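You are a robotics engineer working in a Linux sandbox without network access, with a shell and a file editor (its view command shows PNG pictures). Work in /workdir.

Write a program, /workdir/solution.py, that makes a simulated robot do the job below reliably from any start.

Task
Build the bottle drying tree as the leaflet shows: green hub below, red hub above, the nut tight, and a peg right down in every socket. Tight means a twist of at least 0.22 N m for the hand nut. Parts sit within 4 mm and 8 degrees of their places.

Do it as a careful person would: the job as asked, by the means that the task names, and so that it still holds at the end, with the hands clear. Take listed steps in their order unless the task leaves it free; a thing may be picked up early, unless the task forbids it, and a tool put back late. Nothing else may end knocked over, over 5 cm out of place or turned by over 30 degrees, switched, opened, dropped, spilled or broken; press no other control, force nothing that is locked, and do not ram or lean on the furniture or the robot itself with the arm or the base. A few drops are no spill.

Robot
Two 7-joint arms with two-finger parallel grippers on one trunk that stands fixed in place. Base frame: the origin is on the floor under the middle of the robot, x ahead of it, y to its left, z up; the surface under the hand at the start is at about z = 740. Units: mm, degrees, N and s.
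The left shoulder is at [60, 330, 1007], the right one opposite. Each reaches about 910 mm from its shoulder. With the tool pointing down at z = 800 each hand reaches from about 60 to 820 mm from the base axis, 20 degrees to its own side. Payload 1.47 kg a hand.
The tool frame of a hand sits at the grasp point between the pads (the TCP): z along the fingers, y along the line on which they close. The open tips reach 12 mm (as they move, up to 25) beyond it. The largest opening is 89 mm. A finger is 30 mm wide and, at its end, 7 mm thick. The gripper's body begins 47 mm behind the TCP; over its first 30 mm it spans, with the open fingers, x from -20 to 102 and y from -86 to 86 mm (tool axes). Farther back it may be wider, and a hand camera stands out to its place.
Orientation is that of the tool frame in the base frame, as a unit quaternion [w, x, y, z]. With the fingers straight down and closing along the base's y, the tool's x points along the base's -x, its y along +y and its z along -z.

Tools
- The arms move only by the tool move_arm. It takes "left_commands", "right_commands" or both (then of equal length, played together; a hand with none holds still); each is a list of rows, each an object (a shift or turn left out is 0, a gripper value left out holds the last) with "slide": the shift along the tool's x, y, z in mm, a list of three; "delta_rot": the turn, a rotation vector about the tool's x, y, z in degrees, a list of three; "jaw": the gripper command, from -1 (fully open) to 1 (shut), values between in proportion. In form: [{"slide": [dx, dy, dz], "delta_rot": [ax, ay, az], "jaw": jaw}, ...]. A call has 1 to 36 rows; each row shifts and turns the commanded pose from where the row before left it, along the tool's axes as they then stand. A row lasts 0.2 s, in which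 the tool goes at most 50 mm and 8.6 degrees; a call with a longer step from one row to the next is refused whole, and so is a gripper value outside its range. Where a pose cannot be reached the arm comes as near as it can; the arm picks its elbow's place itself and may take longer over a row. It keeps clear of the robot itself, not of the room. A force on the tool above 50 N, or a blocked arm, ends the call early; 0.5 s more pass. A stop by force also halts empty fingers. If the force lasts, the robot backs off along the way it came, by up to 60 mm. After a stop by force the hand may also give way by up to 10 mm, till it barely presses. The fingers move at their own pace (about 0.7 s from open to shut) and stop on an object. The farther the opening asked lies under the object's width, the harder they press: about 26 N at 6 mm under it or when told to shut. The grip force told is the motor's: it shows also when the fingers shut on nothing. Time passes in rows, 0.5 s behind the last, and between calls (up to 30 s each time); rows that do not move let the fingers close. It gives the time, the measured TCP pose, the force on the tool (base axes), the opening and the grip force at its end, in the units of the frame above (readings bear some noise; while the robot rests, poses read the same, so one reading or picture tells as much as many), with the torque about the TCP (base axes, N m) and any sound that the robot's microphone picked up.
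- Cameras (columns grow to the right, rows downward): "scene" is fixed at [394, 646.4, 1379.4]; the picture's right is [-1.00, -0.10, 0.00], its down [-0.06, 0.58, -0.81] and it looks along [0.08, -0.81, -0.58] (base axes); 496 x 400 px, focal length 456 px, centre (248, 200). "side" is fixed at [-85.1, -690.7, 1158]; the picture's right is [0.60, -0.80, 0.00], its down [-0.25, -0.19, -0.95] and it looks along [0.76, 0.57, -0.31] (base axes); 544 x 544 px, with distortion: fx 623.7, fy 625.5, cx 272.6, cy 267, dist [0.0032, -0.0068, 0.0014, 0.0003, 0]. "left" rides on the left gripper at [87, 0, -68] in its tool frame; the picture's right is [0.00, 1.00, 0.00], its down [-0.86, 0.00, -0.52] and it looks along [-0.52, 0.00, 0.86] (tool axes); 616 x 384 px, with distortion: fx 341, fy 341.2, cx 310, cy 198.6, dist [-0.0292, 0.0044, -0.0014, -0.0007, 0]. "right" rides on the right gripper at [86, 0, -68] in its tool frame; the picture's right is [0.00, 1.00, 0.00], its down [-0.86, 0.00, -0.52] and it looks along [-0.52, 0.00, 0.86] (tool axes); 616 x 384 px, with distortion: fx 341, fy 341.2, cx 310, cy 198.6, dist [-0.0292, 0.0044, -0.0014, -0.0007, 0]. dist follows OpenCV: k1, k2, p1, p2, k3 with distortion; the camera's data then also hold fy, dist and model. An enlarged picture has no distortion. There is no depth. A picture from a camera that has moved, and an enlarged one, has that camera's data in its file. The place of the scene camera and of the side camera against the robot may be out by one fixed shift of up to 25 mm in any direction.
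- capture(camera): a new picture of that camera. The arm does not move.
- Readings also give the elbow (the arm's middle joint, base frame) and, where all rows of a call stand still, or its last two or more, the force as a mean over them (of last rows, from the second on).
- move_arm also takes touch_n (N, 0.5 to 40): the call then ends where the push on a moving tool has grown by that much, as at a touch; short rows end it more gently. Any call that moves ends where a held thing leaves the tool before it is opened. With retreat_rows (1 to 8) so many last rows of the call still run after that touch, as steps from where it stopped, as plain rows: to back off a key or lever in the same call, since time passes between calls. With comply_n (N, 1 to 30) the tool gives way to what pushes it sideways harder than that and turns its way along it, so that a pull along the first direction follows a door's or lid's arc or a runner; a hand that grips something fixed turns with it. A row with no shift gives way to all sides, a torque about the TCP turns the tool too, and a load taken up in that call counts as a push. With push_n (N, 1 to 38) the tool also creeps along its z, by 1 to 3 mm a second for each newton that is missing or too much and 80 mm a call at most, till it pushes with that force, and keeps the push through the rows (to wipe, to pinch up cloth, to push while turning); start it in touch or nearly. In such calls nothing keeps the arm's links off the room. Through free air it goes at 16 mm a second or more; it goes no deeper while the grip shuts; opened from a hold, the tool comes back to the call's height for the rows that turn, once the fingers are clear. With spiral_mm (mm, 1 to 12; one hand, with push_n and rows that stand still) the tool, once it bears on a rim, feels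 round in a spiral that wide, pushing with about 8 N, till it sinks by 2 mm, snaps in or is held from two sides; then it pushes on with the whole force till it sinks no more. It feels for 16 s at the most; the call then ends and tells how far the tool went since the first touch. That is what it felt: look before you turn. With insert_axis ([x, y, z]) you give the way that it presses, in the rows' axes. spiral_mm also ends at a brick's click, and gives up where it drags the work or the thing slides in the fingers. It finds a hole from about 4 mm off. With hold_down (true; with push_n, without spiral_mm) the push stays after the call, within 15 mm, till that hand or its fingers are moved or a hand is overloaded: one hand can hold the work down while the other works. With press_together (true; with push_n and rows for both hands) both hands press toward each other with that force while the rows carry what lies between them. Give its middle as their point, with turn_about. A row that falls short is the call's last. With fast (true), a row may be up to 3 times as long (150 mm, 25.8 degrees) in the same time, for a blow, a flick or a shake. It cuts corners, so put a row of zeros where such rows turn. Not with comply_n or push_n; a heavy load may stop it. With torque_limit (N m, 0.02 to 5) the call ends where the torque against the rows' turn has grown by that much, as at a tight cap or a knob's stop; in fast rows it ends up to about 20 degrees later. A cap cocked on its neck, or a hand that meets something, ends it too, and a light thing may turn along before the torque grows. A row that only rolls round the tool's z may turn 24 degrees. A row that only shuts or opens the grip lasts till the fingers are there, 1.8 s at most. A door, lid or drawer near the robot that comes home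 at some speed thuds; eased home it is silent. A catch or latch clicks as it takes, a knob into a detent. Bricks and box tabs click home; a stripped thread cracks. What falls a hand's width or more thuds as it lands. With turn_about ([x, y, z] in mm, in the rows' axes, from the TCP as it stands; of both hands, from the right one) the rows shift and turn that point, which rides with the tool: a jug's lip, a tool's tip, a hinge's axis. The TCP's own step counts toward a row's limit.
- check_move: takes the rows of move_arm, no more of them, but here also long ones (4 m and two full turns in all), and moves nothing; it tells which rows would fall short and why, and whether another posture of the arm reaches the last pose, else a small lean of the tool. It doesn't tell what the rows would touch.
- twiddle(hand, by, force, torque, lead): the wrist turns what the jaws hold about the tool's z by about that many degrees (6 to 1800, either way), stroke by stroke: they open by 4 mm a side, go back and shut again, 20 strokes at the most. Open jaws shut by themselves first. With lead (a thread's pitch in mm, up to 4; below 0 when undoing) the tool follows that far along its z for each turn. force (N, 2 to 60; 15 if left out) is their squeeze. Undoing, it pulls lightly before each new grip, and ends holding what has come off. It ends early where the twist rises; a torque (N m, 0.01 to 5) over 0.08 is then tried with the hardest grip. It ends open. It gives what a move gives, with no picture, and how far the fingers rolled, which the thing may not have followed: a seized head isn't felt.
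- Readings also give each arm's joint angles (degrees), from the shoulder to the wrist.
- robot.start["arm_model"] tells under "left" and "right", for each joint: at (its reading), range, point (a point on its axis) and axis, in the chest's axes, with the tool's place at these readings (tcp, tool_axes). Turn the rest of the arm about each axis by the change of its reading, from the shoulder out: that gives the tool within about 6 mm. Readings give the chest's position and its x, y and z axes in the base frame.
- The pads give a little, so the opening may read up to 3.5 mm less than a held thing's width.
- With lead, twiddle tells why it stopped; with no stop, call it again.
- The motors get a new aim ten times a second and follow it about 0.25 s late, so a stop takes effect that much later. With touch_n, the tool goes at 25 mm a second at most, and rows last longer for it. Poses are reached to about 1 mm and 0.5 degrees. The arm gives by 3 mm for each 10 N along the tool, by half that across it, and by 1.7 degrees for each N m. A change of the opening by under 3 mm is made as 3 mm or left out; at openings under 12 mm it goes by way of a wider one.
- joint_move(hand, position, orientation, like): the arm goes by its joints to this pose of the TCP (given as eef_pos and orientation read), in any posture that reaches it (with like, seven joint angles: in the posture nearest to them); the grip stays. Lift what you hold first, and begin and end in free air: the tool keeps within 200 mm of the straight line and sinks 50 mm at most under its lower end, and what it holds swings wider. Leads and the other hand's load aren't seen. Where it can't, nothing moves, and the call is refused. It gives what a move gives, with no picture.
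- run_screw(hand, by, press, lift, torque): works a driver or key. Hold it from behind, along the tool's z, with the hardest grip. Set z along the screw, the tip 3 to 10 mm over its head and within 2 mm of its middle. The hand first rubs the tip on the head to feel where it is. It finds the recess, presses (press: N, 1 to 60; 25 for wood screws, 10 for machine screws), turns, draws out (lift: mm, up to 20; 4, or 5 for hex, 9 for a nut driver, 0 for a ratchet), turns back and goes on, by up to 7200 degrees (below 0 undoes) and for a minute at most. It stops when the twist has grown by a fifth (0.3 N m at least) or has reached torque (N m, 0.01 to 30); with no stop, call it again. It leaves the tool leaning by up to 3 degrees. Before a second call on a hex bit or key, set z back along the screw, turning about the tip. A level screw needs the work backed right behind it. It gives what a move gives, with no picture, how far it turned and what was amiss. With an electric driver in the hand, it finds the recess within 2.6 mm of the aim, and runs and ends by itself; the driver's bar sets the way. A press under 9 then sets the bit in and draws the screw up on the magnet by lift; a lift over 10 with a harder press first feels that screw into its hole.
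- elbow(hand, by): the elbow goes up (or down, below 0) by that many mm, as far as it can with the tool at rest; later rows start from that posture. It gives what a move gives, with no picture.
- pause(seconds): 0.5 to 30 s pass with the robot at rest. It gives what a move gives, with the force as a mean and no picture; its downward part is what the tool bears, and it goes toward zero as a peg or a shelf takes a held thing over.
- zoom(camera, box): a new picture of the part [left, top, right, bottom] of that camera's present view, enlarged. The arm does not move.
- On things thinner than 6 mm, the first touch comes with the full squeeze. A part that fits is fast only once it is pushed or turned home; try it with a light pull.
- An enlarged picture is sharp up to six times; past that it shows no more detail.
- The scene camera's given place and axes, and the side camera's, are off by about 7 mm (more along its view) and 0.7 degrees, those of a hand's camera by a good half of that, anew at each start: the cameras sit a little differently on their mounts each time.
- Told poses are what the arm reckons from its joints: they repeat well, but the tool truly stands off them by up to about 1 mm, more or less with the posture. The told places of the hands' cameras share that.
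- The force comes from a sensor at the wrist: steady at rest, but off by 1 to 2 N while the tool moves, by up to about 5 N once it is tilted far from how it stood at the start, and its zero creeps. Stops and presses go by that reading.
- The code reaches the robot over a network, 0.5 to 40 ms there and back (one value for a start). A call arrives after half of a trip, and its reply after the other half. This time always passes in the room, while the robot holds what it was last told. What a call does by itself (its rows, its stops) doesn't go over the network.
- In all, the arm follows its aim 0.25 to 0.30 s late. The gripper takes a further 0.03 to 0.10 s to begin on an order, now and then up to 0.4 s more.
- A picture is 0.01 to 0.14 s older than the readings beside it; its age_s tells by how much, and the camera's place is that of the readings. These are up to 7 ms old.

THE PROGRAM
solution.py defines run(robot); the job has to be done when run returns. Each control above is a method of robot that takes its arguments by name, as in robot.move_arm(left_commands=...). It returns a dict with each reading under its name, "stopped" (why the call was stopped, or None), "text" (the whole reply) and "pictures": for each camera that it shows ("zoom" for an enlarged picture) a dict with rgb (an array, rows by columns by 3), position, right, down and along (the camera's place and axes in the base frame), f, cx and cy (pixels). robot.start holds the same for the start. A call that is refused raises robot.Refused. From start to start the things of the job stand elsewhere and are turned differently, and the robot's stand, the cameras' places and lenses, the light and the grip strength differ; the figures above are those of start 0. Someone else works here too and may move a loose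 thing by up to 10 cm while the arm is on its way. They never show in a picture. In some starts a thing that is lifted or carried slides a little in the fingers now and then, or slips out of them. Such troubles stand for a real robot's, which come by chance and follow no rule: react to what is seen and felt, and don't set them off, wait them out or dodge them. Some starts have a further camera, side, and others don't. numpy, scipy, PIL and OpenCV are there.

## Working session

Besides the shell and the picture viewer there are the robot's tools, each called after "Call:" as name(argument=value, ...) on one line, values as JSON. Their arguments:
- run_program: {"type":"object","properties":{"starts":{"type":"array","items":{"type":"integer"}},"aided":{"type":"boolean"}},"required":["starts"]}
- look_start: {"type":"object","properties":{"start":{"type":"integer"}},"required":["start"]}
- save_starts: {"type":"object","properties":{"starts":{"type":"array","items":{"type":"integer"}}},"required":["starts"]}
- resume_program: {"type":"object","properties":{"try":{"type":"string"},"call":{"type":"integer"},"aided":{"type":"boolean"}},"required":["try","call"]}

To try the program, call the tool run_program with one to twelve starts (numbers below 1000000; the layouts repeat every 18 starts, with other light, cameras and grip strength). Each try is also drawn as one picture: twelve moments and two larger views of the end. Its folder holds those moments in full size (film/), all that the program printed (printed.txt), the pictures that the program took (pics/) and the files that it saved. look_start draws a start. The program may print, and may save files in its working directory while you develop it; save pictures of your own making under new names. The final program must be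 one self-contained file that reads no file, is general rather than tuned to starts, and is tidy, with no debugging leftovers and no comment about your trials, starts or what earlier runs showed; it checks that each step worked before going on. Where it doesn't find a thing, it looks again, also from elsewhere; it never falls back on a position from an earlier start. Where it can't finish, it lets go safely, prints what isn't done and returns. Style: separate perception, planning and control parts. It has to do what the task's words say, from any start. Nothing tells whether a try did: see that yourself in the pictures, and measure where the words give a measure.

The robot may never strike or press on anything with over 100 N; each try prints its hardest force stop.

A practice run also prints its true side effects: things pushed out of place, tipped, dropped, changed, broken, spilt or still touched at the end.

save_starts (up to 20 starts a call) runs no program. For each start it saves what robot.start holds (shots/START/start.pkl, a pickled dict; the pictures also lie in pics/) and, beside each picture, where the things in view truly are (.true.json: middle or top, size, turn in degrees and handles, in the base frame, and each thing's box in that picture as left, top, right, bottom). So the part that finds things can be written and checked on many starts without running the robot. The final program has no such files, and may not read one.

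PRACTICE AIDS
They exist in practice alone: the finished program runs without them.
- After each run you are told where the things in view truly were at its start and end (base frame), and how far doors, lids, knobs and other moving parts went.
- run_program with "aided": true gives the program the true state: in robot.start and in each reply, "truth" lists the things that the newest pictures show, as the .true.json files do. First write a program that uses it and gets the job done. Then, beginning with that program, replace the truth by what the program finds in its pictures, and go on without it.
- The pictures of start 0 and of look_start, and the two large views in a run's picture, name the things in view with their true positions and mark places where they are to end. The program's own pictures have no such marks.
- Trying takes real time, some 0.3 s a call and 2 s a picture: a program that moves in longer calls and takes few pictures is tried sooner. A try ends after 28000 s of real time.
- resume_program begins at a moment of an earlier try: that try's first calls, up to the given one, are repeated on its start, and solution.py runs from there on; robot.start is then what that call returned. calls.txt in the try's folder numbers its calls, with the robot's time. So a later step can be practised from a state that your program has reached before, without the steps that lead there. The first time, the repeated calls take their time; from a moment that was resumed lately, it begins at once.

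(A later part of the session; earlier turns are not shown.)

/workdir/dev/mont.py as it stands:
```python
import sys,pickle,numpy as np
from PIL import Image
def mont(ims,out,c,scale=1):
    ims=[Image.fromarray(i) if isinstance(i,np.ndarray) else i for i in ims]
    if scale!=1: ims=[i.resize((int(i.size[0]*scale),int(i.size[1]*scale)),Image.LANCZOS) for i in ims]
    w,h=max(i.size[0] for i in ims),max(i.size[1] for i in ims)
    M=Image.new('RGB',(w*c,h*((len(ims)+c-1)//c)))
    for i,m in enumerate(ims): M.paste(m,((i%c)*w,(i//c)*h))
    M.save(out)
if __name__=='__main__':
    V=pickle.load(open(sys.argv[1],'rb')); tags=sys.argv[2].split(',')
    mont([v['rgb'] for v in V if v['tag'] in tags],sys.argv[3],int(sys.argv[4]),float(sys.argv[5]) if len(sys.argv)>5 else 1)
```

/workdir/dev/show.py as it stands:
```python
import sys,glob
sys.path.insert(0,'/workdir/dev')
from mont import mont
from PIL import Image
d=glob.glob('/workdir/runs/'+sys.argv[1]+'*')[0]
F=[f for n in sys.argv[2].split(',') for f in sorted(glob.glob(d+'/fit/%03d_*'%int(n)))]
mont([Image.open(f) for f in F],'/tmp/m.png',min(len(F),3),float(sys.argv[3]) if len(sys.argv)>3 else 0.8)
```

Call:
run_program(starts=[56,58,60,62,63,64,66,70])

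```text
start 56: the program ran to its end; ended at 2331 s after 1485 calls; force stops 0; side effects: none; picture: runs/022_start56/film.png
truly, at the start (base frame, mm): drip dish middle [619.0, 53.0, 844.0], turned -80.0 degrees; green hub middle [443.0, 202.0, 770.0], turned -20.0 degrees; red hub middle [519.0, -156.0, 770.0], turned -98.0 degrees; spacer middle [653.0, 360.0, 760.0], turned -88.0 degrees; drying peg middle [424.0, 369.0, 805.0], turned -60.0 degrees; drying peg middle [493.0, 410.0, 805.0], turned -60.0 degrees; drying peg middle [450.0, 326.0, 805.0], turned -60.0 degrees; drying peg middle [518.0, 367.0, 805.0], turned -60.0 degrees; drying peg middle [526.0, -268.0, 805.0], turned -82.0 degrees; drying peg middle [605.0, -256.0, 805.0], turned -82.0 degrees; drying peg middle [533.0, -317.0, 805.0], turned -82.0 degrees; drying peg middle [612.0, -306.0, 805.0], turned -82.0 degrees; hand nut middle [777.0, -139.0, 751.0], turned -145.0 degrees; peg block middle [471.0, 368.0, 755.0], turned -60.0 degrees; peg block middle [569.0, -287.0, 755.0], turned -82.0 degrees
truly, at the end (base frame, mm): drip dish middle [618.0, 53.0, 844.0], turned -80.0 degrees; green hub middle [619.0, 53.0, 804.0], turned 10.0 degrees; red hub middle [618.0, 53.0, 904.0], turned 8.0 degrees; spacer middle [618.0, 53.0, 854.0], turned 102.0 degrees; drying peg middle [424.0, 369.0, 805.0], turned -60.0 degrees; drying peg middle [493.0, 410.0, 805.0], turned -60.0 degrees; drying peg middle [450.0, 326.0, 805.0], turned -60.0 degrees; drying peg middle [518.0, 367.0, 805.0], turned -60.0 degrees; drying peg middle [569.0, 87.0, 834.0], turned -158.0 degrees; drying peg middle [583.0, 3.0, 833.0], turned 27.0 degrees; drying peg middle [532.0, -317.0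, 805.0], turned -82.0 degrees; drying peg middle [669.0, 19.0, 833.0], turned -167.0 degrees; hand nut middle [618.0, 53.0, 945.0], turned -15.0 degrees; peg block middle [471.0, 368.0, 755.0], turned -60.0 degrees
Setback with the green hub on the post: injected drop of the green hub
Setback with the spacer on the post: injected drop of the spacer
Setback with the red hub on the post: injected drop of the red hub
Setback with the nut tight: injected drop of the nut
The nut took a twist of 0.33 N m.
Setback with peg 2 in the green hub: injected drop of the peg
Setback with peg 3 in the green hub: the peg is not where it was
The drying tree is built.

start 58: the program ran to its end; ended at 2509 s after 1644 calls; force stops 0; side effects: none; picture: runs/022_start58/film.png
truly, at the start (base frame, mm): drip dish middle [651.0, 77.0, 844.0], turned 1.0 degrees; green hub middle [468.0, 130.0, 770.0], turned 17.0 degrees; red hub middle [562.0, -161.0, 770.0], turned 3.0 degrees; spacer middle [587.0, 248.0, 760.0], turned 103.0 degrees; drying peg middle [576.0, 379.0, 805.0], turned -95.0 degrees; drying peg middle [656.0, 372.0, 805.0], turned -95.0 degrees; drying peg middle [571.0, 329.0, 805.0], turned -95.0 degrees; drying peg middle [651.0, 322.0, 805.0], turned -95.0 degrees; drying peg middle [615.0, -256.0, 805.0], turned -75.0 degrees; drying peg middle [692.0, -236.0, 805.0], turned -75.0 degrees; drying peg middle [627.0, -305.0, 805.0], turned -75.0 degrees; drying peg middle [705.0, -285.0, 805.0], turned -75.0 degrees; hand nut middle [656.0, -92.0, 751.0], turned 123.0 degrees; peg block middle [613.0, 351.0, 755.0], turned -95.0 degrees
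truly, at the end (base frame, mm): drip dish middle [651.0, 77.0, 844.0], turned 1.0 degrees; green hub middle [651.0, 77.0, 804.0], turned -3.0 degrees; red hub middle [652.0, 77.0, 904.0], turned -178.0 degrees; spacer middle [651.0, 77.0, 854.0], turned -93.0 degrees; drying peg middle [576.0, 381.0, 805.0], turned -96.0 degrees; drying peg middle [656.0, 372.0, 805.0], turned -96.0 degrees; drying peg middle [696.0, 118.0, 833.0], turned 177.0 degrees; drying peg middle [612.0, 123.0, 834.0], turned 103.0 degrees; drying peg middle [615.0, -256.0, 805.0], turned -75.0 degrees; drying peg middle [692.0, -236.0, 805.0], turned -75.0 degrees; drying peg middle [627.0, -305.0, 805.0], turned -75.0 degrees; drying peg middle [690.0, 32.0, 834.0], turned -97.0 degrees; hand nut middle [651.0, 77.0, 945.0], turned 99.0 degrees
Setback with the green hub on the post: stopped in row 11 (left hand): the held thing left the tool; the commanded pose is now the measured one
Setback with the spacer on the post: injected drop of the spacer
Setback with the red hub on the post: injected drop of the red hub
Setback with the nut tight: the nut slipped out of the fingers
The nut took a twist of 0.33 N m.
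Setback with peg 2 in the green hub: injected drop of the peg
Setback with peg 3 in the green hub: injected drop of the peg
The drying tree is built.

start 60: the program ran to its end; ended at 2677 s after 1747 calls; force stops 0; side effects: none; picture: runs/022_start60/film.png
truly, at the start (base frame, mm): drip dish middle [579.0, 158.0, 844.0], turned -167.0 degrees; green hub middle [427.0, 350.0, 770.0], turned -157.0 degrees; red hub middle [551.0, -102.0, 770.0], turned 72.0 degrees; spacer middle [435.0, 440.0, 760.0], turned -56.0 degrees; drying peg middle [615.0, 438.0, 805.0], turned -67.0 degrees; drying peg middle [689.0, 469.0, 805.0], turned -67.0 degrees; drying peg middle [635.0, 392.0, 805.0], turned -67.0 degrees; drying peg middle [709.0, 423.0, 805.0], turned -67.0 degrees; drying peg middle [627.0, -212.0, 805.0], turned -85.0 degrees; drying peg middle [707.0, -205.0, 805.0], turned -85.0 degrees; drying peg middle [632.0, -262.0, 805.0], turned -85.0 degrees; drying peg middle [711.0, -255.0, 805.0], turned -85.0 degrees; hand nut middle [641.0, 2.0, 751.0], turned 44.0 degrees; peg block middle [662.0, 430.0, 755.0], turned -67.0 degrees
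truly, at the end (base frame, mm): drip dish middle [579.0, 158.0, 844.0], turned -167.0 degrees; green hub middle [579.0, 158.0, 804.0], turned -165.0 degrees; red hub middle [579.0, 158.0, 904.0], turned 102.0 degrees; spacer middle [579.0, 158.0, 854.0], turned -167.0 degrees; drying peg middle [703.0, -178.0, 746.0], turned 95.0 degrees; drying peg middle [689.0, 469.0, 805.0], turned -67.0 degrees; drying peg middle [526.0, 188.0, 833.0], turned 178.0 degrees; drying peg middle [709.0, 423.0, 805.0], turned -67.0 degrees; drying peg middle [610.0, 210.0, 833.0], turned -53.0 degrees; drying peg middle [707.0, -205.0, 805.0], turned -85.0 degrees; drying peg middle [632.0, -262.0, 805.0], turned -85.0 degrees; drying peg middle [711.0, -255.0, 805.0], turned -85.0 degrees; hand nut middle [579.0, 158.0, 945.0], turned 50.0 degrees
Setback with the green hub on the post: injected drop of the green hub
Setback with the spacer on the post: injected drop of the spacer
Setback with the red hub on the post: injected drop of the red hub
Setback with the nut tight: injected drop of the nut
The nut took a twist of 0.27 N m.
Setback with peg 1 in the green hub: the peg does not show in its place
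Setback with peg 2 in the green hub: injected drop of the peg
Setback with peg 3 in the green hub: injected drop of the peg
Setback with peg 3 in the green hub: no hand can get at the peg
Setback with peg 3 in the green hub: no hand can get at the peg
Setback with peg 3 in the green hub: no hand can get at the peg
Setback with peg 3 in the green hub: no hand can get at the peg
Not done: peg 3 in the green hub

start 62: the program ran to its end; ended at 2205 s after 1450 calls; force stops 0; side effects: none; picture: runs/022_start62/film.png
truly, at the start (base frame, mm): drip dish middle [439.0, 191.0, 844.0], turned 100.0 degrees; green hub middle [296.0, 438.0, 770.0], turned 102.0 degrees; red hub middle [437.0, -48.0, 770.0], turned -77.0 degrees; spacer middle [530.0, 386.0, 760.0], turned 11.0 degrees; drying peg middle [467.0, 567.0, 805.0], turned -84.0 degrees; drying peg middle [546.0, 576.0, 805.0], turned -84.0 degrees; drying peg middle [472.0, 517.0, 805.0], turned -84.0 degrees; drying peg middle [552.0, 526.0, 805.0], turned -84.0 degrees; drying peg middle [509.0, -137.0, 805.0], turned -87.0 degrees; drying peg middle [589.0, -133.0, 805.0], turned -87.0 degrees; drying peg middle [512.0, -187.0, 805.0], turned -87.0 degrees; drying peg middle [591.0, -183.0, 805.0], turned -87.0 degrees; hand nut middle [591.0, 55.0, 751.0], turned 161.0 degrees; peg block middle [550.0, -160.0, 755.0], turned -87.0 degrees; leaflet middle [829.0, 103.0, 873.0], turned -91.0 degrees
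truly, at the end (base frame, mm): drip dish middle [436.0, 187.0, 844.0], turned 96.0 degrees; green hub middle [436.0, 187.0, 804.0], turned 6.0 degrees; red hub middle [436.0, 187.0, 904.0], turned 100.0 degrees; spacer middle [436.0, 188.0, 854.0], turned 7.0 degrees; drying peg middle [398.0, 140.0, 833.0], turned -15.0 degrees; drying peg middle [546.0, 576.0, 805.0], turned -84.0 degrees; drying peg middle [472.0, 517.0, 805.0], turned -84.0 degrees; drying peg middle [390.0, 225.0, 834.0], turned -119.0 degrees; drying peg middle [482.0, 150.0, 834.0], turned 145.0 degrees; drying peg middle [589.0, -133.0, 805.0], turned -87.0 degrees; drying peg middle [512.0, -187.0, 805.0], turned -87.0 degrees; drying peg middle [591.0, -183.0, 805.0], turned -87.0 degrees; hand nut middle [436.0, 187.0, 945.0], turned -66.0 degrees; peg block middle [509.0, 546.0, 755.0], turned -84.0 degrees
Setback with the green hub on the post: the green hub is not where it was
Setback with the spacer on the post: injected drop of the spacer
Setback with the red hub on the post: injected drop of the red hub
Setback with the nut tight: injected drop of the nut
The nut took a twist of 0.32 N m.
Setback with peg 1 in the green hub: the peg does not show in its place
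Setback with peg 2 in the green hub: the peg is not where it was
Setback with peg 3 in the green hub: injected drop of the peg
The drying tree is built.

start 63: the program ran to its end; ended at 1424 s after 912 calls; force stops 0; side effects: tree hub high on the floor; picture: runs/022_start63/film.png
truly, at the start (base frame, mm): drip dish middle [639.0, 80.0, 844.0], turned -94.0 degrees; green hub middle [421.0, -108.0, 770.0], turned 22.0 degrees; red hub middle [537.0, -300.0, 770.0], turned -16.0 degrees; spacer middle [539.0, 412.0, 760.0], turned -153.0 degrees; drying peg middle [370.0, 250.0, 805.0], turned -59.0 degrees; drying peg middle [439.0, 291.0, 805.0], turned -59.0 degrees; drying peg middle [396.0, 207.0, 805.0], turned -59.0 degrees; drying peg middle [465.0, 248.0, 805.0], turned -59.0 degrees; drying peg middle [604.0, -413.0, 805.0], turned -88.0 degrees; drying peg middle [684.0, -410.0, 805.0], turned -88.0 degrees; drying peg middle [606.0, -463.0, 805.0], turned -88.0 degrees; drying peg middle [686.0, -460.0, 805.0], turned -88.0 degrees; hand nut middle [747.0, -260.0, 751.0], turned 177.0 degrees; peg block middle [417.0, 249.0, 755.0], turned -59.0 degrees
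truly, at the end (base frame, mm): drip dish middle [639.0, 80.0, 844.0], turned -94.0 degrees; green hub middle [640.0, 79.0, 804.0], turned -94.0 degrees; red hub middle [731.0, 893.0, 30.0], turned -28.0 degrees; spacer middle [640.0, 79.0, 854.0], turned 177.0 degrees; drying peg middle [370.0, 250.0, 805.0], turned -59.0 degrees; drying peg middle [438.0, 291.0, 805.0], turned -59.0 degrees; drying peg middle [396.0, 207.0, 805.0], turned -59.0 degrees; drying peg middle [464.0, 248.0, 805.0], turned -59.0 degrees; drying peg middle [604.0, -413.0, 805.0], turned -88.0 degrees; drying peg middle [684.0, -410.0, 805.0], turned -88.0 degrees; drying peg middle [606.0, -463.0, 805.0], turned -88.0 degrees; drying peg middle [686.0, -460.0, 805.0], turned -88.0 degrees; hand nut middle [747.0, -260.0, 751.0], turned 177.0 degrees; peg block middle [417.0, 249.0, 755.0], turned -59.0 degrees
Setback with the green hub on the post: injected drop of the green hub
Setback with the spacer on the post: injected drop of the spacer
Setback with the red hub on the post: injected drop of the red hub
Setback with the red hub on the post: the red hub is nowhere to be found
Setback with the red hub on the post: the red hub is nowhere to be found
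Setback with the red hub on the post: the red hub is nowhere to be found
Setback with the red hub on the post: the red hub is nowhere to be found
Not done: the red hub on the post; the nut tight; peg 1 in the green hub; peg 2 in the green hub; peg 3 in the green hub

start 64: the program ran to its end; ended at 1522 s after 958 calls; force stops 0; side effects: tree hub high on the floor; picture: runs/022_start64/film.png
truly, at the start (base frame, mm): drip dish middle [550.0, -39.0, 844.0], turned -17.0 degrees; green hub middle [494.0, 240.0, 770.0], turned 34.0 degrees; red hub middle [369.0, -199.0, 770.0], turned 42.0 degrees; spacer middle [724.0, 379.0, 760.0], turned 132.0 degrees; drying peg middle [515.0, 383.0, 805.0], turned -80.0 degrees; drying peg middle [594.0, 397.0, 805.0], turned -80.0 degrees; drying peg middle [523.0, 334.0, 805.0], turned -80.0 degrees; drying peg middle [602.0, 348.0, 805.0], turned -80.0 degrees; drying peg middle [428.0, -353.0, 805.0], turned -81.0 degrees; drying peg middle [507.0, -341.0, 805.0], turned -81.0 degrees; drying peg middle [435.0, -402.0, 805.0], turned -81.0 degrees; drying peg middle [514.0, -390.0, 805.0], turned -81.0 degrees; hand nut middle [587.0, -239.0, 751.0], turned -111.0 degrees; peg block middle [559.0, 365.0, 755.0], turned -80.0 degrees; peg block middle [471.0, -371.0, 755.0], turned -81.0 degrees
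truly, at the end (base frame, mm): drip dish middle [550.0, -39.0, 844.0], turned -17.0 degrees; green hub middle [551.0, -39.0, 804.0], turned 163.0 degrees; red hub middle [-636.0, -959.0, 30.0], turned 163.0 degrees; spacer middle [550.0, -38.0, 854.0], turned -108.0 degrees; drying peg middle [515.0, 383.0, 805.0], turned -80.0 degrees; drying peg middle [594.0, 397.0, 805.0], turned -80.0 degrees; drying peg middle [523.0, 334.0, 805.0], turned -80.0 degrees; drying peg middle [602.0, 348.0, 805.0], turned -80.0 degrees; drying peg middle [428.0, -353.0, 805.0], turned -81.0 degrees; drying peg middle [507.0, -341.0, 805.0], turned -81.0 degrees; drying peg middle [435.0, -402.0, 805.0], turned -81.0 degrees; drying peg middle [514.0, -390.0, 805.0], turned -81.0 degrees; hand nut middle [587.0, -239.0, 751.0], turned -111.0 degrees; peg block middle [471.0, -371.0, 755.0], turned -81.0 degrees; peg block middle [559.0, 365.0, 755.0], turned -80.0 degrees
Setback with the green hub on the post: the red hub is not where it was
Setback with the spacer on the post: injected drop of the spacer
Setback with the red hub on the post: injected drop of the red hub
Setback with the red hub on the post: the red hub is nowhere to be found
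Setback with the red hub on the post: the red hub is nowhere to be found
Setback with the red hub on the post: the red hub is nowhere to be found
Setback with the red hub on the post: the red hub is nowhere to be found
Not done: the red hub on the post; the nut tight; peg 1 in the green hub; peg 2 in the green hub; peg 3 in the green hub

start 66: the program ran to its end; ended at 2630 s after 1682 calls; force stops 0; side effects: none; picture: runs/022_start66/film.png
truly, at the start (base frame, mm): drip dish middle [515.0, -74.0, 844.0], turned -99.0 degrees; green hub middle [437.0, 136.0, 770.0], turned -127.0 degrees; red hub middle [378.0, -252.0, 770.0], turned -142.0 degrees; spacer middle [562.0, 101.0, 760.0], turned -152.0 degrees; drying peg middle [455.0, 278.0, 805.0], turned -62.0 degrees; drying peg middle [526.0, 316.0, 805.0], turned -62.0 degrees; drying peg middle [479.0, 234.0, 805.0], turned -62.0 degrees; drying peg middle [549.0, 272.0, 805.0], turned -62.0 degrees; drying peg middle [387.0, -400.0, 805.0], turned -108.0 degrees; drying peg middle [463.0, -426.0, 805.0], turned -108.0 degrees; drying peg middle [371.0, -448.0, 805.0], turned -108.0 degrees; drying peg middle [447.0, -473.0, 805.0], turned -108.0 degrees; hand nut middle [514.0, -250.0, 751.0], turned -130.0 degrees; peg block middle [502.0, 275.0, 755.0], turned -62.0 degrees; peg block middle [417.0, -437.0, 755.0], turned -108.0 degrees; leaflet middle [645.0, -452.0, 873.0], turned -93.0 degrees
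truly, at the end (base frame, mm): drip dish middle [515.0, -74.0, 844.0], turned -99.0 degrees; green hub middle [515.0, -74.0, 804.0], turned -103.0 degrees; red hub middle [515.0, -74.0, 904.0], turned 171.0 degrees; spacer middle [515.0, -74.0, 854.0], turned 167.0 degrees; drying peg middle [464.0, -105.0, 834.0], turned 33.0 degrees; drying peg middle [525.0, 316.0, 805.0], turned -62.0 degrees; drying peg middle [483.0, -23.0, 834.0], turned -88.0 degrees; drying peg middle [572.0, -32.0, 850.0], turned 9.0 degrees; drying peg middle [387.0, -400.0, 805.0], turned -108.0 degrees; drying peg middle [463.0, -426.0, 805.0], turned -108.0 degrees; drying peg middle [371.0, -448.0, 805.0], turned -108.0 degrees; drying peg middle [447.0, -473.0, 805.0], turned -108.0 degrees; hand nut middle [515.0, -74.0, 945.0], turned -152.0 degrees; peg block middle [417.0, -437.0, 755.0], turned -108.0 degrees; peg block middle [502.0, 275.0, 755.0], turned -62.0 degrees; leaflet middle [645.0, -452.0, 873.0], turned -93.0 degrees
Setback with the green hub on the post: the green hub is not where it was
Setback with the spacer on the post: injected drop of the spacer
Setback with the red hub on the post: injected drop of the red hub
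Setback with the red hub on the post: the left arm was stopped: stopped (left hand): the held thing left the tool; the commanded pose is now the measured one
Setback with the red hub on the post: not found on the table: dish
Setback with the nut tight: the right arm was stopped: stopped (right hand): the held thing left the tool; the commanded pose is now the measured one
The nut took a twist of 0.33 N m.
Setback with peg 2 in the green hub: injected drop of the peg
Setback with peg 3 in the green hub: injected drop of the peg
The drying tree is built.

start 70: the program ran to its end; ended at 1833 s after 1175 calls; force stops 0; side effects: tree nut on the floor; picture: runs/022_start70/film.png
truly, at the start (base frame, mm): drip dish middle [600.0, -30.0, 844.0], turned -89.0 degrees; green hub middle [610.0, 170.0, 770.0], turned 124.0 degrees; red hub middle [460.0, -255.0, 770.0], turned -105.0 degrees; spacer middle [497.0, 218.0, 760.0], turned 79.0 degrees; drying peg middle [732.0, 242.0, 805.0], turned -117.0 degrees; drying peg middle [803.0, 206.0, 805.0], turned -117.0 degrees; drying peg middle [709.0, 198.0, 805.0], turned -117.0 degrees; drying peg middle [780.0, 161.0, 805.0], turned -117.0 degrees; drying peg middle [561.0, -388.0, 805.0], turned -63.0 degrees; drying peg middle [632.0, -351.0, 805.0], turned -63.0 degrees; drying peg middle [584.0, -433.0, 805.0], turned -63.0 degrees; drying peg middle [655.0, -396.0, 805.0], turned -63.0 degrees; hand nut middle [638.0, -220.0, 751.0], turned 62.0 degrees; peg block middle [608.0, -392.0, 755.0], turned -63.0 degrees
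truly, at the end (base frame, mm): drip dish middle [600.0, -30.0, 844.0], turned -89.0 degrees; green hub middle [600.0, -30.0, 804.0], turned 2.0 degrees; red hub middle [600.0, -30.0, 904.0], turned -91.0 degrees; spacer middle [600.0, -30.0, 854.0], turned -178.0 degrees; drying peg middle [732.0, 242.0, 805.0], turned -117.0 degrees; drying peg middle [803.0, 206.0, 805.0], turned -117.0 degrees; drying peg middle [709.0, 198.0, 805.0], turned -117.0 degrees; drying peg middle [780.0, 161.0, 805.0], turned -117.0 degrees; drying peg middle [561.0, -388.0, 805.0], turned -63.0 degrees; drying peg middle [632.0, -351.0, 805.0], turned -63.0 degrees; drying peg middle [584.0, -433.0, 805.0], turned -63.0 degrees; drying peg middle [655.0, -396.0, 805.0], turned -63.0 degrees; hand nut middle [421.0, 50.0, 18.0], turned 91.0 degrees
Setback with the green hub on the post: injected drop of the green hub
Setback with the spacer on the post: injected drop of the spacer
Setback with the red hub on the post: injected drop of the red hub
Setback with the nut tight: injected drop of the nut
Setback with the nut tight: the nut is nowhere to be found
Setback with the nut tight: the nut is nowhere to be found
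Setback with the nut tight: the nut is nowhere to be found
Setback with the nut tight: the nut is nowhere to be found
Not done: the nut tight; peg 1 in the green hub; peg 2 in the green hub; peg 3 in the green hub
```

```bash
cd /workdir; tail -48 runs/022_start66/log.txt | tr -s ' ' | cut -c1-190
```

```text
[1528] > lose peg[ 493. -118. 829.]
[1528] > survey 
[1528] > lose peg[ 493. -118. 829.]
[1538] fit 222 block sup 0.95 at [502.62 274.11 739.88] yaw -62.1 op 88.8 d [-4.3 -0.41 -0.12 0.02 -0. -0.01]
[1544] fit 223 dish sup 0.74 at [512.33 -76.15 739.39] yaw -9.2 op 88.8 d [-1.5 -1.2 -0.61 -0.02 -0. 0. ]
[1545] fit 224 block sup 0.96 at [ 417.01 -437.99 739.77] yaw 71.9 op 88.8 d [-0.01 0.47 -0.23 -0.01 0. 0.07]
[1545] > track_down peg[ 493. -118. 829.]
[1545] > lose peg[ 493. -118. 829.]
[1553] > height_in peg[ 493. -118. 829.] peg[509. -95. 888.] 1.00 0.00
[1557] fit 225 peg sup 0.27 at [509.65 -93.53 886.67] yaw -99.5 op 88.8 d [ 0.01 -0.05 -2.09 0.41 0.06 -0. ]
[1557] > height_in peg[ 493. -118. 829.] peg[495. -86. 788.] 1.00 0.00
[1562] fit 226 peg sup 0.42 at [484.28 -93.1 802.66] yaw -148.3 op 88.8 d [-0.03 0.01 19.17 -0.14 -0.38 0. ]
[1562] > height_in peg[ 493. -118. 829.] peg[522. -93. 788.] 1.00 0.00
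[1567] fit 227 peg sup 0.40 at [523.25 -94.83 791.26] yaw -58.3 op 88.8 d [-0.04 0.03 3.73 0.01 0.08 0. ]
[1567] > height_in peg[ 493. -118. 829.] peg[494. -73. 888.] 1.00 0.00
[1572] fit 228 peg sup 0.27 at [511.42 -75.52 868.11] yaw 170.5 op 88.8 d [ -0.01 -0.01 -27.08 -0.14 -0.03 0. ]
[1572] > height_in peg[ 493. -118. 829.] peg[532. -79. 888.] 1.00 0.00
[1575] fit 229 peg sup 0.37 at [530.61 -78.76 886.83] yaw -9.5 op 88.8 d [ 0.01 -0.01 -1.9 -0.03 -0.04 0. ]
[1575] > height_in peg[ 493. -118. 829.] peg[516. -57. 888.] 1.00 0.00
[1578] fit 230 peg sup 0.36 at [515.87 -56.59 888.2 ] yaw 80.4 op 88.8 d [ 0.01 0.03 -0.04 -0.16 0.03 0. ]
[1582] tumbled 231 peg sup 0.95 at [ 482.64 -130.15 784.02] yaw 111.8 op 88.8 axis [-0.72 -0.59 -0.36]
[1592] tumbled 232 peg sup 0.89 at [ 482.47 -131.07 790.52] yaw 97.2 op 88.8 axis [-0.72 -0.58 -0.39]
[1592] > regain peg[ 493. -118. 829.] [ 482.47 -131.07 790.52 119.56 85.29 -97.32]
[1595] > inspect_tree 
[1598] fit 233 red hub sup 0.95 at [516.08 -74.31 873.89] yaw -99.2 op 88.8 d [-1.97 3.09 0.09 0.01 0. 0.37]
[1598] > inspect green hub[515. -75. 774.]
[1606] fit 234 green hub sup 0.58 at [515.61 -73.52 774.41] yaw -103.4 op 88.8 d [-1.33 0.15 0.43 0. -0. -0.43]
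[1610] > pick errand(5.78 right peg[ 482. -131. 791.] tilt 90 to peg[499. -84. 789.]) 60.00
[1615] fit 235 peg sup 0.90 at [ 481.64 -131.11 790.87] yaw -98.1 op 28.8 d [ 0.19 0.57 0.48 0.08 -0.17 -0. ]
[1618] fit 236 peg sup 0.93 at [ 481.69 -131.27 791.03] yaw -98.2 op 28.8 d [ 0.16 -0.11 -0.01 0.02 -0.06 -0. ]
[1621] fit 237 peg sup 0.93 at [ 481.68 -131.47 791.07] yaw -98.2 op 28.8 d [ 0.12 -0.07 0.11 -0.05 -0.01 -0. ]
[1623] > plug_in right peg[ 482. -132. 851.] peg[499. -84. 789.]
[1628] > take_bearings right peg[473. -99. 823.] green hub[516. -74. 774.]
[1634] fit 238 peg sup 0.93 at [-84.94 0.44 21.09] yaw -83.9 op 10.9 d [ 0.4 0.23 0.02 0.02 -0.48 0. ]
[1634] fit 239 peg sup 0.96 at [-85.13 0.42 21.84] yaw -115.7 op 10.9 d [ 0.39 0.68 -0.17 0.23 -0.47 -0. ]
[1644] stop: move_arm touch
[1646] feed to 21.0 -> 21.6 F [0.09 0.84 0.12] off [ 0.34 -0.37 21.6 0.21 -0.1 -0.11] op 10.9
[1649] stop: move_arm touch
[1650] feed to -8.0 -> 21.5 F [-0.41 -0.42 -0.13] off [ 0.17 -0.48 21.49 0.1 -0.02 -0.2 ] op 10.9
[1666] feed to 1.0 -> 1.4 F [0.33 0.15 7.47] off [ 0.11 -0.62 1.4 0.16 0.05 0.21] op 11.2
[1670] stop: move_arm touch
[1671] feed to -9.0 -> 1.4 F [-1.11 -0.54 0.09] off [ 0.06 -0.56 1.37 0.33 -0.16 0.26] op 10.9
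[1671] > let_go right peg[499. -84. 790.]
[1674] > height_in peg[499. -84. 789.] peg[499. -84. 789.]
[1678] fit 240 peg sup 0.95 at [498.24 -84.05 789.61] yaw 129.1 op 28.8 d [ 0.12 0.1 1.16 0.16 -0.1 0. ]
[1678] < height_in 1.16
[1678] > leave 
[1682] real time 3119 {'pause': 721, 'capture': 26, 'joint_move': 920, 'zoom': 183, 'move_arm': 646, 'twiddle': 214} cpu 335.398433048 05:12:25
```

```bash
cd /workdir && grep -n "plug_in\|< height_in\|press_home\|INJECT" runs/022_start66/log.txt | tr -s ' ' | cut -c1-150
```

```text
70:[222] < height_in -0.02
78:[247] INJECT drop spacer[487. -81. 965.]
189:[544] < height_in 0.37
197:[568] INJECT drop red hub[539. -59. 965.]
272:[821] < height_in -0.20
386:[1222] < height_in -1.02
395:[1250] > plug_in left peg[550. 272. 806.] peg[531. -64. 788.]
396:[1253] INJECT slide, truly [-26.11 -1.22 104.8 -0.22 164.75 0.29]
410:[1316] < height_in 1.00
419:[1347] > plug_in left peg[479. 232. 804.] peg[498. -84. 788.]
420:[1348] INJECT drop peg[472. 235. 812.]
446:[1428] > plug_in left peg[464. 125. 806.] peg[505. -57. 789.]
459:[1484] < height_in 0.23
468:[1515] > plug_in left peg[454. 278. 805.] peg[498. -84. 789.]
469:[1521] INJECT drop peg[ 493. -118. 829.]
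503:[1623] > plug_in right peg[ 482. -132. 851.] peg[499. -84. 789.]
517:[1678] < height_in 1.16
```

```bash
cd /workdir && sed -n 386,470p runs/022_start66/log.txt | tr -s ' ' | cut -c1-170
```

```text
[1222] < height_in -1.02
[1222] > inspect_tree 
[1225] fit 187 red hub sup 0.95 at [515.4 -74.63 873.65] yaw -99.5 op 50.7 d [ 0.41 0.28 -0.4 -0. 0. -0.95]
[1225] > inspect green hub[514. -75. 774.]
[1233] fit 188 green hub sup 0.91 at [514.81 -74.05 773.91] yaw -103.3 op 50.7 d [-1.08 0.18 -0.08 -0.01 0.01 -4.06]
[1237] > pick errand(0.93 left peg[550. 272. 745.] tilt 15 to peg[531. -64. 788.]) 60.00
[1242] fit 189 peg sup 0.84 at [548.98 271.5 745.33] yaw 78.2 op 28.8 d [-0.28 0.82 0.33 -0.01 0.26 -0. ]
[1245] fit 190 peg sup 0.91 at [549.31 271.26 745.27] yaw 78.2 op 28.8 d [-0.17 -0.37 -0.06 -0. -0.03 0. ]
[1248] fit 191 peg sup 0.98 at [549.17 271.2 745.33] yaw 78.2 op 28.8 d [-0.08 0.12 0.06 -0.07 -0.02 -0. ]
[1250] > plug_in left peg[550. 272. 806.] peg[531. -64. 788.]
[1253] INJECT slide, truly [-26.11 -1.22 104.8 -0.22 164.75 0.29]
[1253] > take_bearings left peg[570. -68. 802.] green hub[515. -74. 774.]
[1261] fit 192 peg sup 0.43 at [ -3.07 -1.58 125.55] yaw -179.8 op 11.2 d [-0.04 -0.03 0.13 -0.02 0.14 -0. ]
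[1261] fit 193 peg sup 0.61 at [-38.76 0.5 124.28] yaw -179.7 op 11.2 d [ 0.06 5.36 -6.94 -20.83 -0.86 0. ]
[1261] fit 194 green hub sup 0.84 at [514.93 -73.86 774. ] yaw -103.4 op 11.2 d [-0.21 0.07 0.09 -0. 0. -0.09]
[1273] feed to 21.0 -> 20.5 F [-0.02 0.03 0.03] off [ 0.49 -0.22 20.55 -0.16 0.27 0.29] op 11.2
[1290] stop: move_arm touch
[1294] feed to -8.0 -> -1.3 F [1.21 1.05 2.93] off [ 0.07 -0.08 -1.27 -0.06 0.29 0.24] op 11.2
[1296] feed to 1.0 -> -1.3 F [0.93 1.05 3.25] off [ 0.04 -0.14 -1.34 -0.06 0.29 0.24] op 11.2
[1308] stop: move_arm touch
[1309] feed to -9.0 -> -2.4 F [-1.87 0.57 0.5 ] off [ 2.2 0.31 -2.43 0.07 0.6 0.34] op 11.2
[1309] > let_go left peg[528. -64. 788.]
[1312] > height_in peg[531. -64. 788.] peg[531. -64. 788.]
[1316] fit 195 peg sup 0.66 at [531.99 -63.38 789.26] yaw 144.9 op 28.8 d [ 0.01 0.1 1. -1.1 0.18 -0. ]
[1316] < height_in 1.00
[1316] > inspect_tree 
[1320] fit 196 red hub sup 0.95 at [515.17 -74.65 873.64] yaw -99.5 op 28.8 d [ 1.35 -0.47 -0.17 -0. -0. 0.03]
[1320] > inspect green hub[514. -75. 774.]
[1330] fit 197 green hub sup 0.94 at [514.95 -74.09 773.97] yaw -103.4 op 28.8 d [-1.16 0.46 -0.02 -0.01 0.01 -0.04]
[1335] > pick errand(0.93 left peg[479. 234. 745.] tilt 30 to peg[498. -84. 788.]) 60.00
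[1339] fit 198 peg sup 0.94 at [479.24 233.88 745.07] yaw 98.2 op 28.8 d [ 0.13 0.1 0.07 -0.28 0.31 -0. ]
[1342] fit 199 peg sup 0.94 at [478.81 233.72 745.42] yaw 98.2 op 28.8 d [-0.11 0.44 0.36 0.17 -0.13 -0. ]
[1345] fit 200 peg sup 0.97 at [478.89 233.37 745.46] yaw 98.2 op 28.8 d [-0.35 -0.03 0.04 0.06 0.01 -0. ]
[1347] > plug_in left peg[479. 232. 804.] peg[498. -84. 788.]
[1348] INJECT drop peg[472. 235. 812.]
[1351] SETBACK injected drop of the peg
[1352] > lose peg[472. 235. 813.]
[1352] > survey 
[1352] > lose peg[472. 235. 813.]
[1361] fit 201 block sup 0.95 at [501.77 274.86 739.72] yaw -62.1 op 88.8 d [-3.98 -0.25 -0.28 0.02 0. -0.3 ]
[1367] fit 202 dish sup 0.79 at [513.14 -75.81 739.42] yaw -9.2 op 88.8 d [-1.11 -1.34 -0.58 -0.02 -0. 0. ]
[1368] fit 203 block sup 0.93 at [ 417.42 -437.69 739.81] yaw 71.8 op 88.8 d [ 0.12 0.65 -0.19 -0.01 0. -0.12]
[1368] > track_down peg[472. 235. 813.]
[1368] > lose peg[472. 235. 813.]
[1376] > height_in peg[472. 235. 813.] peg[478. 234. 745.] 1.00 0.00
[1380] fit 204 peg sup 0.24 at [478.07 234.04 746.54] yaw -62.1 op 88.8 d [-0.04 -0.05 1.54 0.52 -0.31 0. ]
[1380] > height_in peg[472. 235. 813.] peg[549. 271. 745.] 1.00 0.00
[1383] fit 205 peg sup 0.37 at [548.88 271.5 756.13] yaw -62.1 op 88.8 d [ 0.02 0.05 11.13 -0.04 0.03 0. ]
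[1387] tumbled 206 peg sup 1.00 at [462.2 124.36 753.39] yaw 94.2 op 88.8 axis [ 1. -0.01 -0.04]
[1388] tumbled 207 peg sup 0.59 at [292.47 305.14 735.83] yaw -78.0 op 88.8 axis [0.2 0.85 0.49]
[1397] tumbled 208 peg sup 0.92 at [464.21 125.02 745.95] yaw 88.9 op 88.8 axis [ 1. -0.02 -0. ]
[1397] > regain peg[472. 235. 813.] [464.21 125.02 745.95 108.32 31.51 107.65]
[1400] > inspect_tree 
[1403] fit 209 red hub sup 0.94 at [516.07 -74.46 874.02] yaw -99.2 op 88.8 d [-1.35 2.37 0.22 0.01 -0. 0.35]
[1403] > inspect green hub[515. -75. 774.]
[1411] fit 210 green hub sup 0.73 at [515.54 -73.74 774.52] yaw -103.2 op 88.8 d [-1.26 0.1 0.54 0.01 0. -0.19]
[1415] > pick errand(5.26 left peg[464. 125. 746.] tilt 90 to peg[505. -57. 789.]) 60.00
[1420] fit 211 peg sup 0.96 at [464.47 124.67 745.67] yaw -1.0 op 29.7 d [ 0.01 0.43 0.27 -0.08 -0.06 0. ]
[1423] fit 212 peg sup 0.94 at [464.52 124.87 745.77] yaw -1.0 op 29.7 d [ 0.06 -0.21 0.05 0.01 -0.04 -0. ]
[1426] fit 213 peg sup 0.90 at [464.46 124.7 745.78] yaw -1.0 op 29.7 d [ 0. 0.07 -0.06 0.11 -0.01 -0. ]
[1428] > plug_in left peg[464. 125. 806.] peg[505. -57. 789.]
[1432] > take_bearings left peg[489. -32. 823.] green hub[516. -74. 775.]
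[1438] fit 214 peg sup 0.93 at [-84.88 0.03 21.94] yaw -114.9 op 11.2 d [ 0.7 -0.02 -0.17 0.04 -0.23 0. ]
[1438] fit 215 peg sup 0.93 at [-84.78 -0.09 21.1 ] yaw -23.5 op 11.2 d [ 0.65 -0.4 -0.07 -0.27 -0.18 0. ]
[1450] feed to 21.0 -> 21.5 F [-0.11 -0.12 -0.03] off [-0.34 -0.39 21.52 -0.26 0.07 0.22] op 11.2
[1453] stop: move_arm touch
[1454] feed to -8.0 -> 20.8 F [ 0.22 -0.04 0.26] off [-0.01 -0.15 20.82 -0.26 0.07 0.22] op 11.2
[1472] feed to 1.0 -> 0.3 F [-1.06 0.09 5.83] off [-0.05 0.16 0.32 -0.03 0.48 0.26] op 11.2
[1476] stop: move_arm touch
[1477] feed to -9.0 -> 0.2 F [-3.16 -0.89 -0.2 ] off [-0.67 0.11 0.24 -0.07 0.8 0.41] op 11.2
[1477] > let_go left peg[506. -57. 789.]
[1480] > height_in peg[505. -57. 789.] peg[505. -57. 789.]
[1484] fit 216 peg sup 0.95 at [504.62 -57.13 788.86] yaw -155.5 op 28.8 d [ 0.57 -0.26 0.23 0.07 0.27 0. ]
[1484] < height_in 0.23
[1484] > inspect_tree 
[1488] fit 217 red hub sup 0.93 at [514.97 -74.41 873.9 ] yaw -99.5 op 28.8 d [ 1.36 -1.3 -0.43 -0. -0. -0.37]
[1488] > inspect green hub[514. -75. 774.]
[1498] fit 218 green hub sup 0.92 at [514.92 -74.08 774.08] yaw -103.4 op 28.8 d [-0.98 0.68 0.1 -0. 0. 0.24]
[1502] > pick errand(0.91 left peg[455. 278. 745.] tilt 30 to peg[498. -84. 789.]) 60.00
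[1507] fit 219 peg sup 0.94 at [454.73 278.22 745.12] yaw 57.9 op 29.7 d [ 0.01 -0.01 0.12 0. -0.12 -0. ]
[1510] fit 220 peg sup 0.98 at [454.83 278. 745.32] yaw 57.9 op 29.7 d [-0.13 -0.2 0.2 -0.14 0.03 -0. ]
[1513] fit 221 peg sup 0.89 at [454.58 277.65 745.4 ] yaw 57.9 op 29.7 d [-0.43 0.03 0.08 0.06 0.15 -0. ]
[1515] > plug_in left peg[454. 278. 805.] peg[498. -84. 789.]
[1521] INJECT drop peg[ 493. -118. 829.]
[1524] SETBACK injected drop of the peg
```

```bash
cd /workdir && python3 dev/show.py 022_start66 193,195,196,197 0.8
```

```text
(no output)
```

View /tmp/m.png

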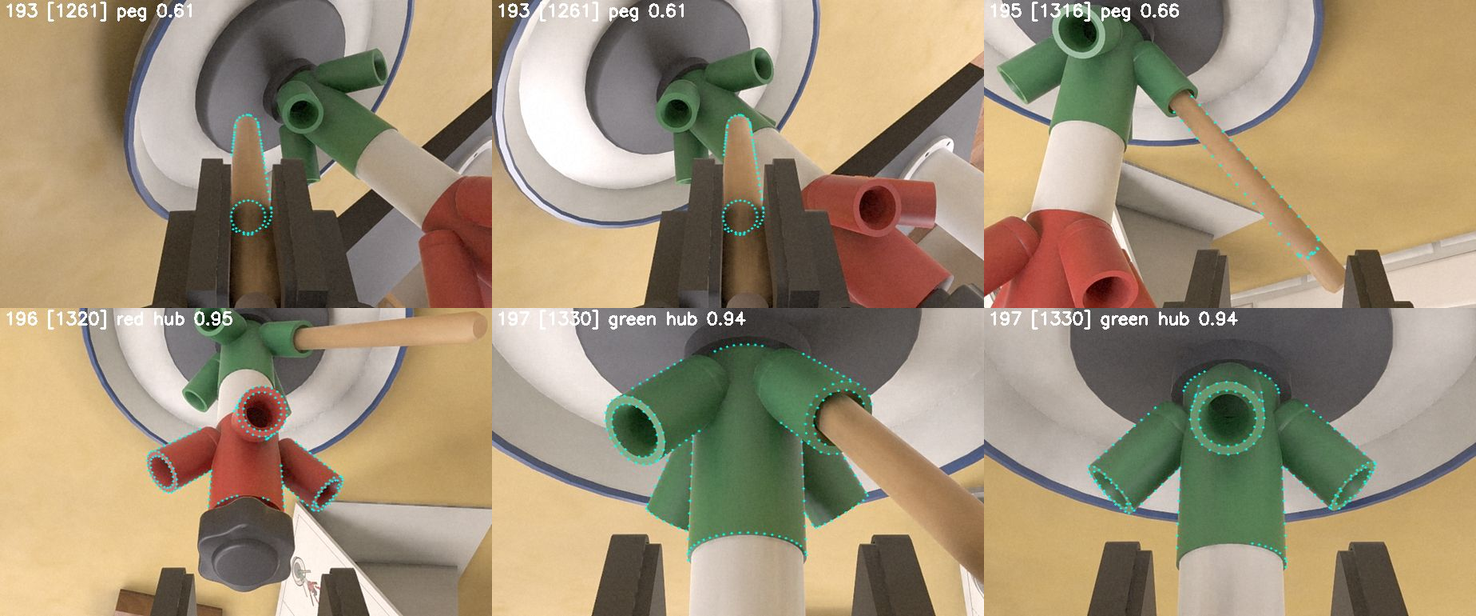

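```bash
cd /workdir && for r in 60 62; do echo == $r; n=$(grep -n "INJECT slide" runs/022_start$r/log.txt | cut -d: -f1); sed -n "$n,$((n+52))p" runs/022_start$r/log.txt | tr -s ' ' | grep -v "fit .* \(dish\|block\)\|stop:\|> lose" | cut -c1-150; done
```

```text
== 60
[987] INJECT slide, truly [ 69.73 -0.66 79.42 0.15 -134.74 -0.68]
[987] > take_bearings right peg[629. 145. 802.] green hub[579. 158. 774.]
[993] fit 129 peg sup 0.45 at [ 66.2 -0.14 103.18] yaw -179.8 op 11.2 d [ 0.2 0.14 -0.02 0.16 -0.22 -0. ]
[993] fit 130 peg sup 0.73 at [69.88 0.45 97.23] yaw -179.7 op 11.2 d [ 0.05 0.68 2.99 3.03 -0.57 -0. ]
[1005] feed to 21.0 -> 21.6 F [0.01 0.07 0.08] off [ 0.9 0.14 21.63 -0.02 -0.06 -0.13] op 11.2
[1015] feed to -8.0 -> 13.7 F [ 0.47 -0.09 0.83] off [ 0.43 -0.4 13.67 -0.02 -0.06 -0.13] op 11.2
[1032] feed to 1.0 -> 11.9 F [0.17 0.26 0.91] off [ 5.96 -0.13 11.93 0.39 -1.9 -0.2 ] op 11.2
[1049] feed to -9.0 -> 11.6 F [0.7 0.25 1.62] off [ 4.65 0.58 11.62 0.48 -1.74 0.11] op 11.2
[1049] > let_go right peg[606. 147. 795.]
[1052] > height_in peg[596. 149. 788.] peg[596. 149. 788.]
[1056] fit 131 peg sup 0.23 at [596.9 148.22 789.86] yaw 19.2 op 28.9 d [-0.02 0.09 2.11 -0.09 -0.01 -0. ]
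[1060] fit 132 peg sup 0.40 at [604.65 143.81 799.63] yaw 19.4 op 28.9 d [ 0.01 0. 15.34 0.13 0.4 0. ]
[1065] fit 133 peg sup 0.07 at [595.68 148.83 788.25] yaw 19.2 op 28.9 d [-0. -0. -0. 0.01 -0. -0. ]
[1065] SETBACK the peg does not show in its place
[1065] > survey 
[1089] > track_down peg[596. 149. 788.]
[1095] > height_in peg[596. 149. 788.] peg[594. 149. 788.] 1.00 0.00
[1101] fit 138 peg sup 0.28 at [601.6 145.02 797.64] yaw -29.3 op 88.7 d [-0.03 0.02 12.57 -0.05 -0.15 0. ]
[1101] > height_in peg[596. 149. 788.] peg[597. 163. 889.] 1.00 0.00
[1105] fit 139 peg sup 0.40 at [612.39 166.47 906.16] yaw 12.2 op 88.7 d [-0.01 -0.03 23.74 0.5 -0. -0. ]
[1105] > height_in peg[596. 149. 788.] peg[582. 140. 888.] 1.00 0.00
[1108] fit 140 peg sup 0.39 at [585.74 123.03 908.26] yaw -77.9 op 88.7 d [-0.28 0.18 26.48 -0.64 -1.16 0. ]
[1108] > height_in peg[596. 149. 788.] peg[587. 176. 788.] 1.00 0.00
[1111] fit 141 peg sup 0.42 at [593.01 186.44 802.16] yaw 60.7 op 88.7 d [ 0.01 -0.03 18.64 -0.25 -0.08 0. ]
[1111] > height_in peg[596. 149. 788.] peg[568. 142. 788.] 1.00 0.00
[1117] fit 142 peg sup 0.42 at [566.66 139.64 790.93] yaw -119.4 op 88.7 d [-0.01 0.01 3.54 -0.07 -0.09 0. ]
[1117] > height_in peg[596. 149. 788.] peg[574. 178. 889.] 1.00 0.00
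[1122] fit 143 peg sup 0.05 at [573.75 178.16 888.54] yaw 102.0 op 88.7 d [-0. 0.04 -0.03 -0.17 -0.01 0. ]
[1122] > height_in peg[596. 149. 788.] peg[559. 155. 888.] 1.00 0.00
[1125] fit 144 peg sup 0.40 at [561.97 155.86 884.96] yaw -168.1 op 88.7 d [-0.01 -0.05 -4.78 -0.22 0.03 -0. ]
[1125] > height_in peg[596. 149. 788.] peg[560. 168. 788.] 1.00 0.00
[1130] fit 145 peg sup 0.42 at [560.19 168.32 788.48] yaw 150.6 op 88.7 d [ 0.07 -0.03 0.3 0.18 0.38 -0. ]
[1134] tumbled 146 peg sup 0.64 at [360.18 220.82 763.6 ] yaw 127.2 op 88.7 axis [-0.33 0.92 -0.2 ]
[1135] tumbled 147 peg sup 0.97 at [658.05 -1.27 745.95] yaw -73.1 op 88.7 axis [0.95 0.3 0.06]
[1136] tumbled 148 peg sup 0.60 at [ 613.13 -187.56 739.28] yaw 110.9 op 88.7 axis [0.96 0.25 0.12]
[1146] tumbled 149 peg sup 0.86 at [773.49 30.3 746.63] yaw -75.0 op 88.7 axis [-0.97 -0.26 -0. ]
[1146] > regain peg[596. 149. 788.] [773.49 30.3 746.63 83.56 -50.43 -67.57]
[1149] > inspect_tree 
[1153] fit 150 red hub sup 0.91 at [579.14 158.87 873.7 ] yaw 12.2 op 88.7 d [ 1.19 -0.63 -0.37 -0.01 0. 0.13]
[1153] > inspect green hub[579. 158. 774.]
[1161] fit 151 green hub sup 0.91 at [578.59 158.15 774.06] yaw -74.5 op 88.7 d [ 0.11 -0.06 0.2 -0. -0. -0.33]
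[1166] > pick errand(5.06 left peg[773. 30. 746.] tilt 90 to peg[588. 175. 789.]) 60.00
[1172] fit 152 peg sup 0.82 at [773.35 30.02 745.8 ] yaw -165.0 op 28.9 d [ 0.11 -0.13 0.21 -0.1 -0.08 0. ]
== 62
[923] INJECT slide, truly [ 68.94 1.03 79.29 0.24 -134.93 0.3 ]
[923] > take_bearings left peg[428. 216. 827.] green hub[436. 187. 774.]
[929] fit 144 peg sup 0.45 at [98.46 1.13 69.85] yaw -180.0 op 11.1 d [-0.47 -0.08 -0.1 -0.03 -0.25 -0. ]
[929] fit 145 peg sup 0.79 at [68.36 -0.21 93.33] yaw -179.9 op 11.1 d [ -0.53 2.41 7.14 -19.37 0.36 -0. ]
[941] feed to 21.0 -> 21.6 F [-0. -0.02 0.07] off [ 0.52 -0.27 21.63 -0.19 -0.03 0.03] op 11.1
[949] feed to -8.0 -> 16.6 F [-0.11 0.09 0.07] off [ 0.21 -0.26 16.56 -0.19 -0.03 0.03] op 11.1
[955] feed to 1.0 -> 16.6 F [ 1.34 0.08 20.78] off [-0.02 -0.15 16.62 -0.14 -0.28 -0.01] op 11.1
[957] feed to -9.0 -> 16.6 F [ 1.27 0.1 20.61] off [-0.02 -0.15 16.62 -0.14 -0.28 -0.01] op 11.1
[957] > let_go left peg[412. 207. 801.]
[960] > height_in peg[421. 199. 789.] peg[421. 199. 789.]
[963] fit 146 peg sup 0.33 at [433.67 189.01 770.18] yaw -170.4 op 28.9 d [ 0.01 -0.06 -24.93 0.17 -0. 0. ]
[968] fit 147 peg sup 0.44 at [432.03 190.34 772.76] yaw -170.6 op 28.9 d [ -0.12 0.03 -21.6 -0.08 -0.35 0. ]
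[972] fit 148 peg sup 0.34 at [440.37 183.43 760.65] yaw -170.3 op 28.9 d [ 0.03 0.1 -37.84 -0.64 0.17 -0. ]
[972] SETBACK the peg does not show in its place
[972] > survey 
[988] > track_down peg[421. 199. 789.]
[996] > height_in peg[421. 199. 789.] peg[421. 200. 788.] 1.00 0.00
[1000] fit 152 peg sup 0.41 at [432.33 191.14 772.07] yaw 141.1 op 88.4 d [ -0.04 -0.02 -21.39 0.08 -0.11 0. ]
[1000] > height_in peg[421. 199. 789.] peg[433. 207. 888.] 1.00 0.00
[1004] fit 153 peg sup 0.17 at [434.78 194.37 873.27] yaw 99.6 op 88.4 d [ -0. 0.02 -19.3 -0.09 -0.02 0. ]
[1004] > height_in peg[421. 199. 789.] peg[417. 185. 888.] 1.00 0.00
[1007] fit 154 peg sup 0.32 at [422.77 185.75 880.82] yaw -170.4 op 88.4 d [-0.01 -0.01 -9.15 -0.25 0.31 -0. ]
[1007] > height_in peg[421. 199. 789.] peg[424. 173. 788.] 1.00 0.00
[1010] fit 155 peg sup 0.37 at [423.88 172.61 788.3 ] yaw -128.9 op 88.4 d [-0.04 -0.02 0.45 0.02 0.1 -0. ]
[1010] > height_in peg[421. 199. 789.] peg[448. 203. 788.] 1.00 0.00
[1013] fit 156 peg sup 0.07 at [448.41 203.02 787.95] yaw 51.1 op 88.4 d [-0.06 0.03 -0.04 -0.07 -0.16 -0. ]
[1013] > height_in peg[421. 199. 789.] peg[455. 191. 888.] 1.00 0.00
[1017] fit 157 peg sup 0.24 at [452.83 190.73 884.97] yaw 9.5 op 88.4 d [ 0.09 -0.07 -3.47 0.28 0.37 -0. ]
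[1017] > height_in peg[421. 199. 789.] peg[439. 169. 888.] 1.00 0.00
[1020] fit 158 peg sup 0.34 at [440.11 162.97 894.17] yaw -80.5 op 88.4 d [ 0. 0.01 8.82 -0.14 0.17 0. ]
[1020] > height_in peg[421. 199. 789.] peg[451. 176. 788.] 1.00 0.00
[1023] fit 159 peg sup 0.05 at [451.41 175.72 787.94] yaw -38.9 op 88.4 d [ 0.02 0.01 0. -0. 0.04 0. ]
[1027] tumbled 160 peg sup 0.54 at [326.99 -33.13 765.81] yaw -151.2 op 88.4 axis [-0.04 -0.94 -0.33]
[1028] tumbled 161 peg sup 0.53 at [ 507.02 -137.29 732.66] yaw 156.2 op 88.4 axis [0.76 0.52 0.38]
[1029] tumbled 162 peg sup 1.00 at [334.08 522.81 736.09] yaw 66.1 op 88.4 axis [ 0.93 -0.31 0.21]
[1039] tumbled 163 peg sup 0.93 at [337.59 519.37 745.66] yaw -104.7 op 88.4 axis [ 0.97 -0.26 -0. ]
[1039] > regain peg[421. 199. 789.] [ 337.59 519.37 745.66 -113.83 43.24 -120.95]
[1042] > inspect_tree 
[1045] fit 164 red hub sup 0.94 at [435.99 187.11 873.34] yaw 9.8 op 88.4 d [-0.04 -0.85 0.16 -0. 0. 0.22]
[1045] > inspect green hub[436. 187. 774.]
[1054] fit 165 green hub sup 0.88 at [435.58 187.27 773.98] yaw 96.4 op 88.4 d [0.27 0.77 0.47 0. 0. 0.07]
[1058] > pick errand(4.23 left peg[338. 519. 746.] tilt 90 to peg[420. 199. 788.]) 60.00
[1063] fit 166 peg sup 0.99 at [337.95 519.09 745.67] yaw -14.8 op 29.2 d [ 0.02 0.12 0.42 0.05 -0.04 -0. ]
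[1066] fit 167 peg sup 1.00 at [337.58 519.1 745.86] yaw -14.9 op 29.2 d [ 0.11 0.17 -0.35 -0.08 -0.07 0. ]
[1069] fit 168 peg sup 0.92 at [337.67 519.16 745.85] yaw -14.9 op 29.2 d [-0.02 -0.12 0.07 0.03 -0. -0. ]
```

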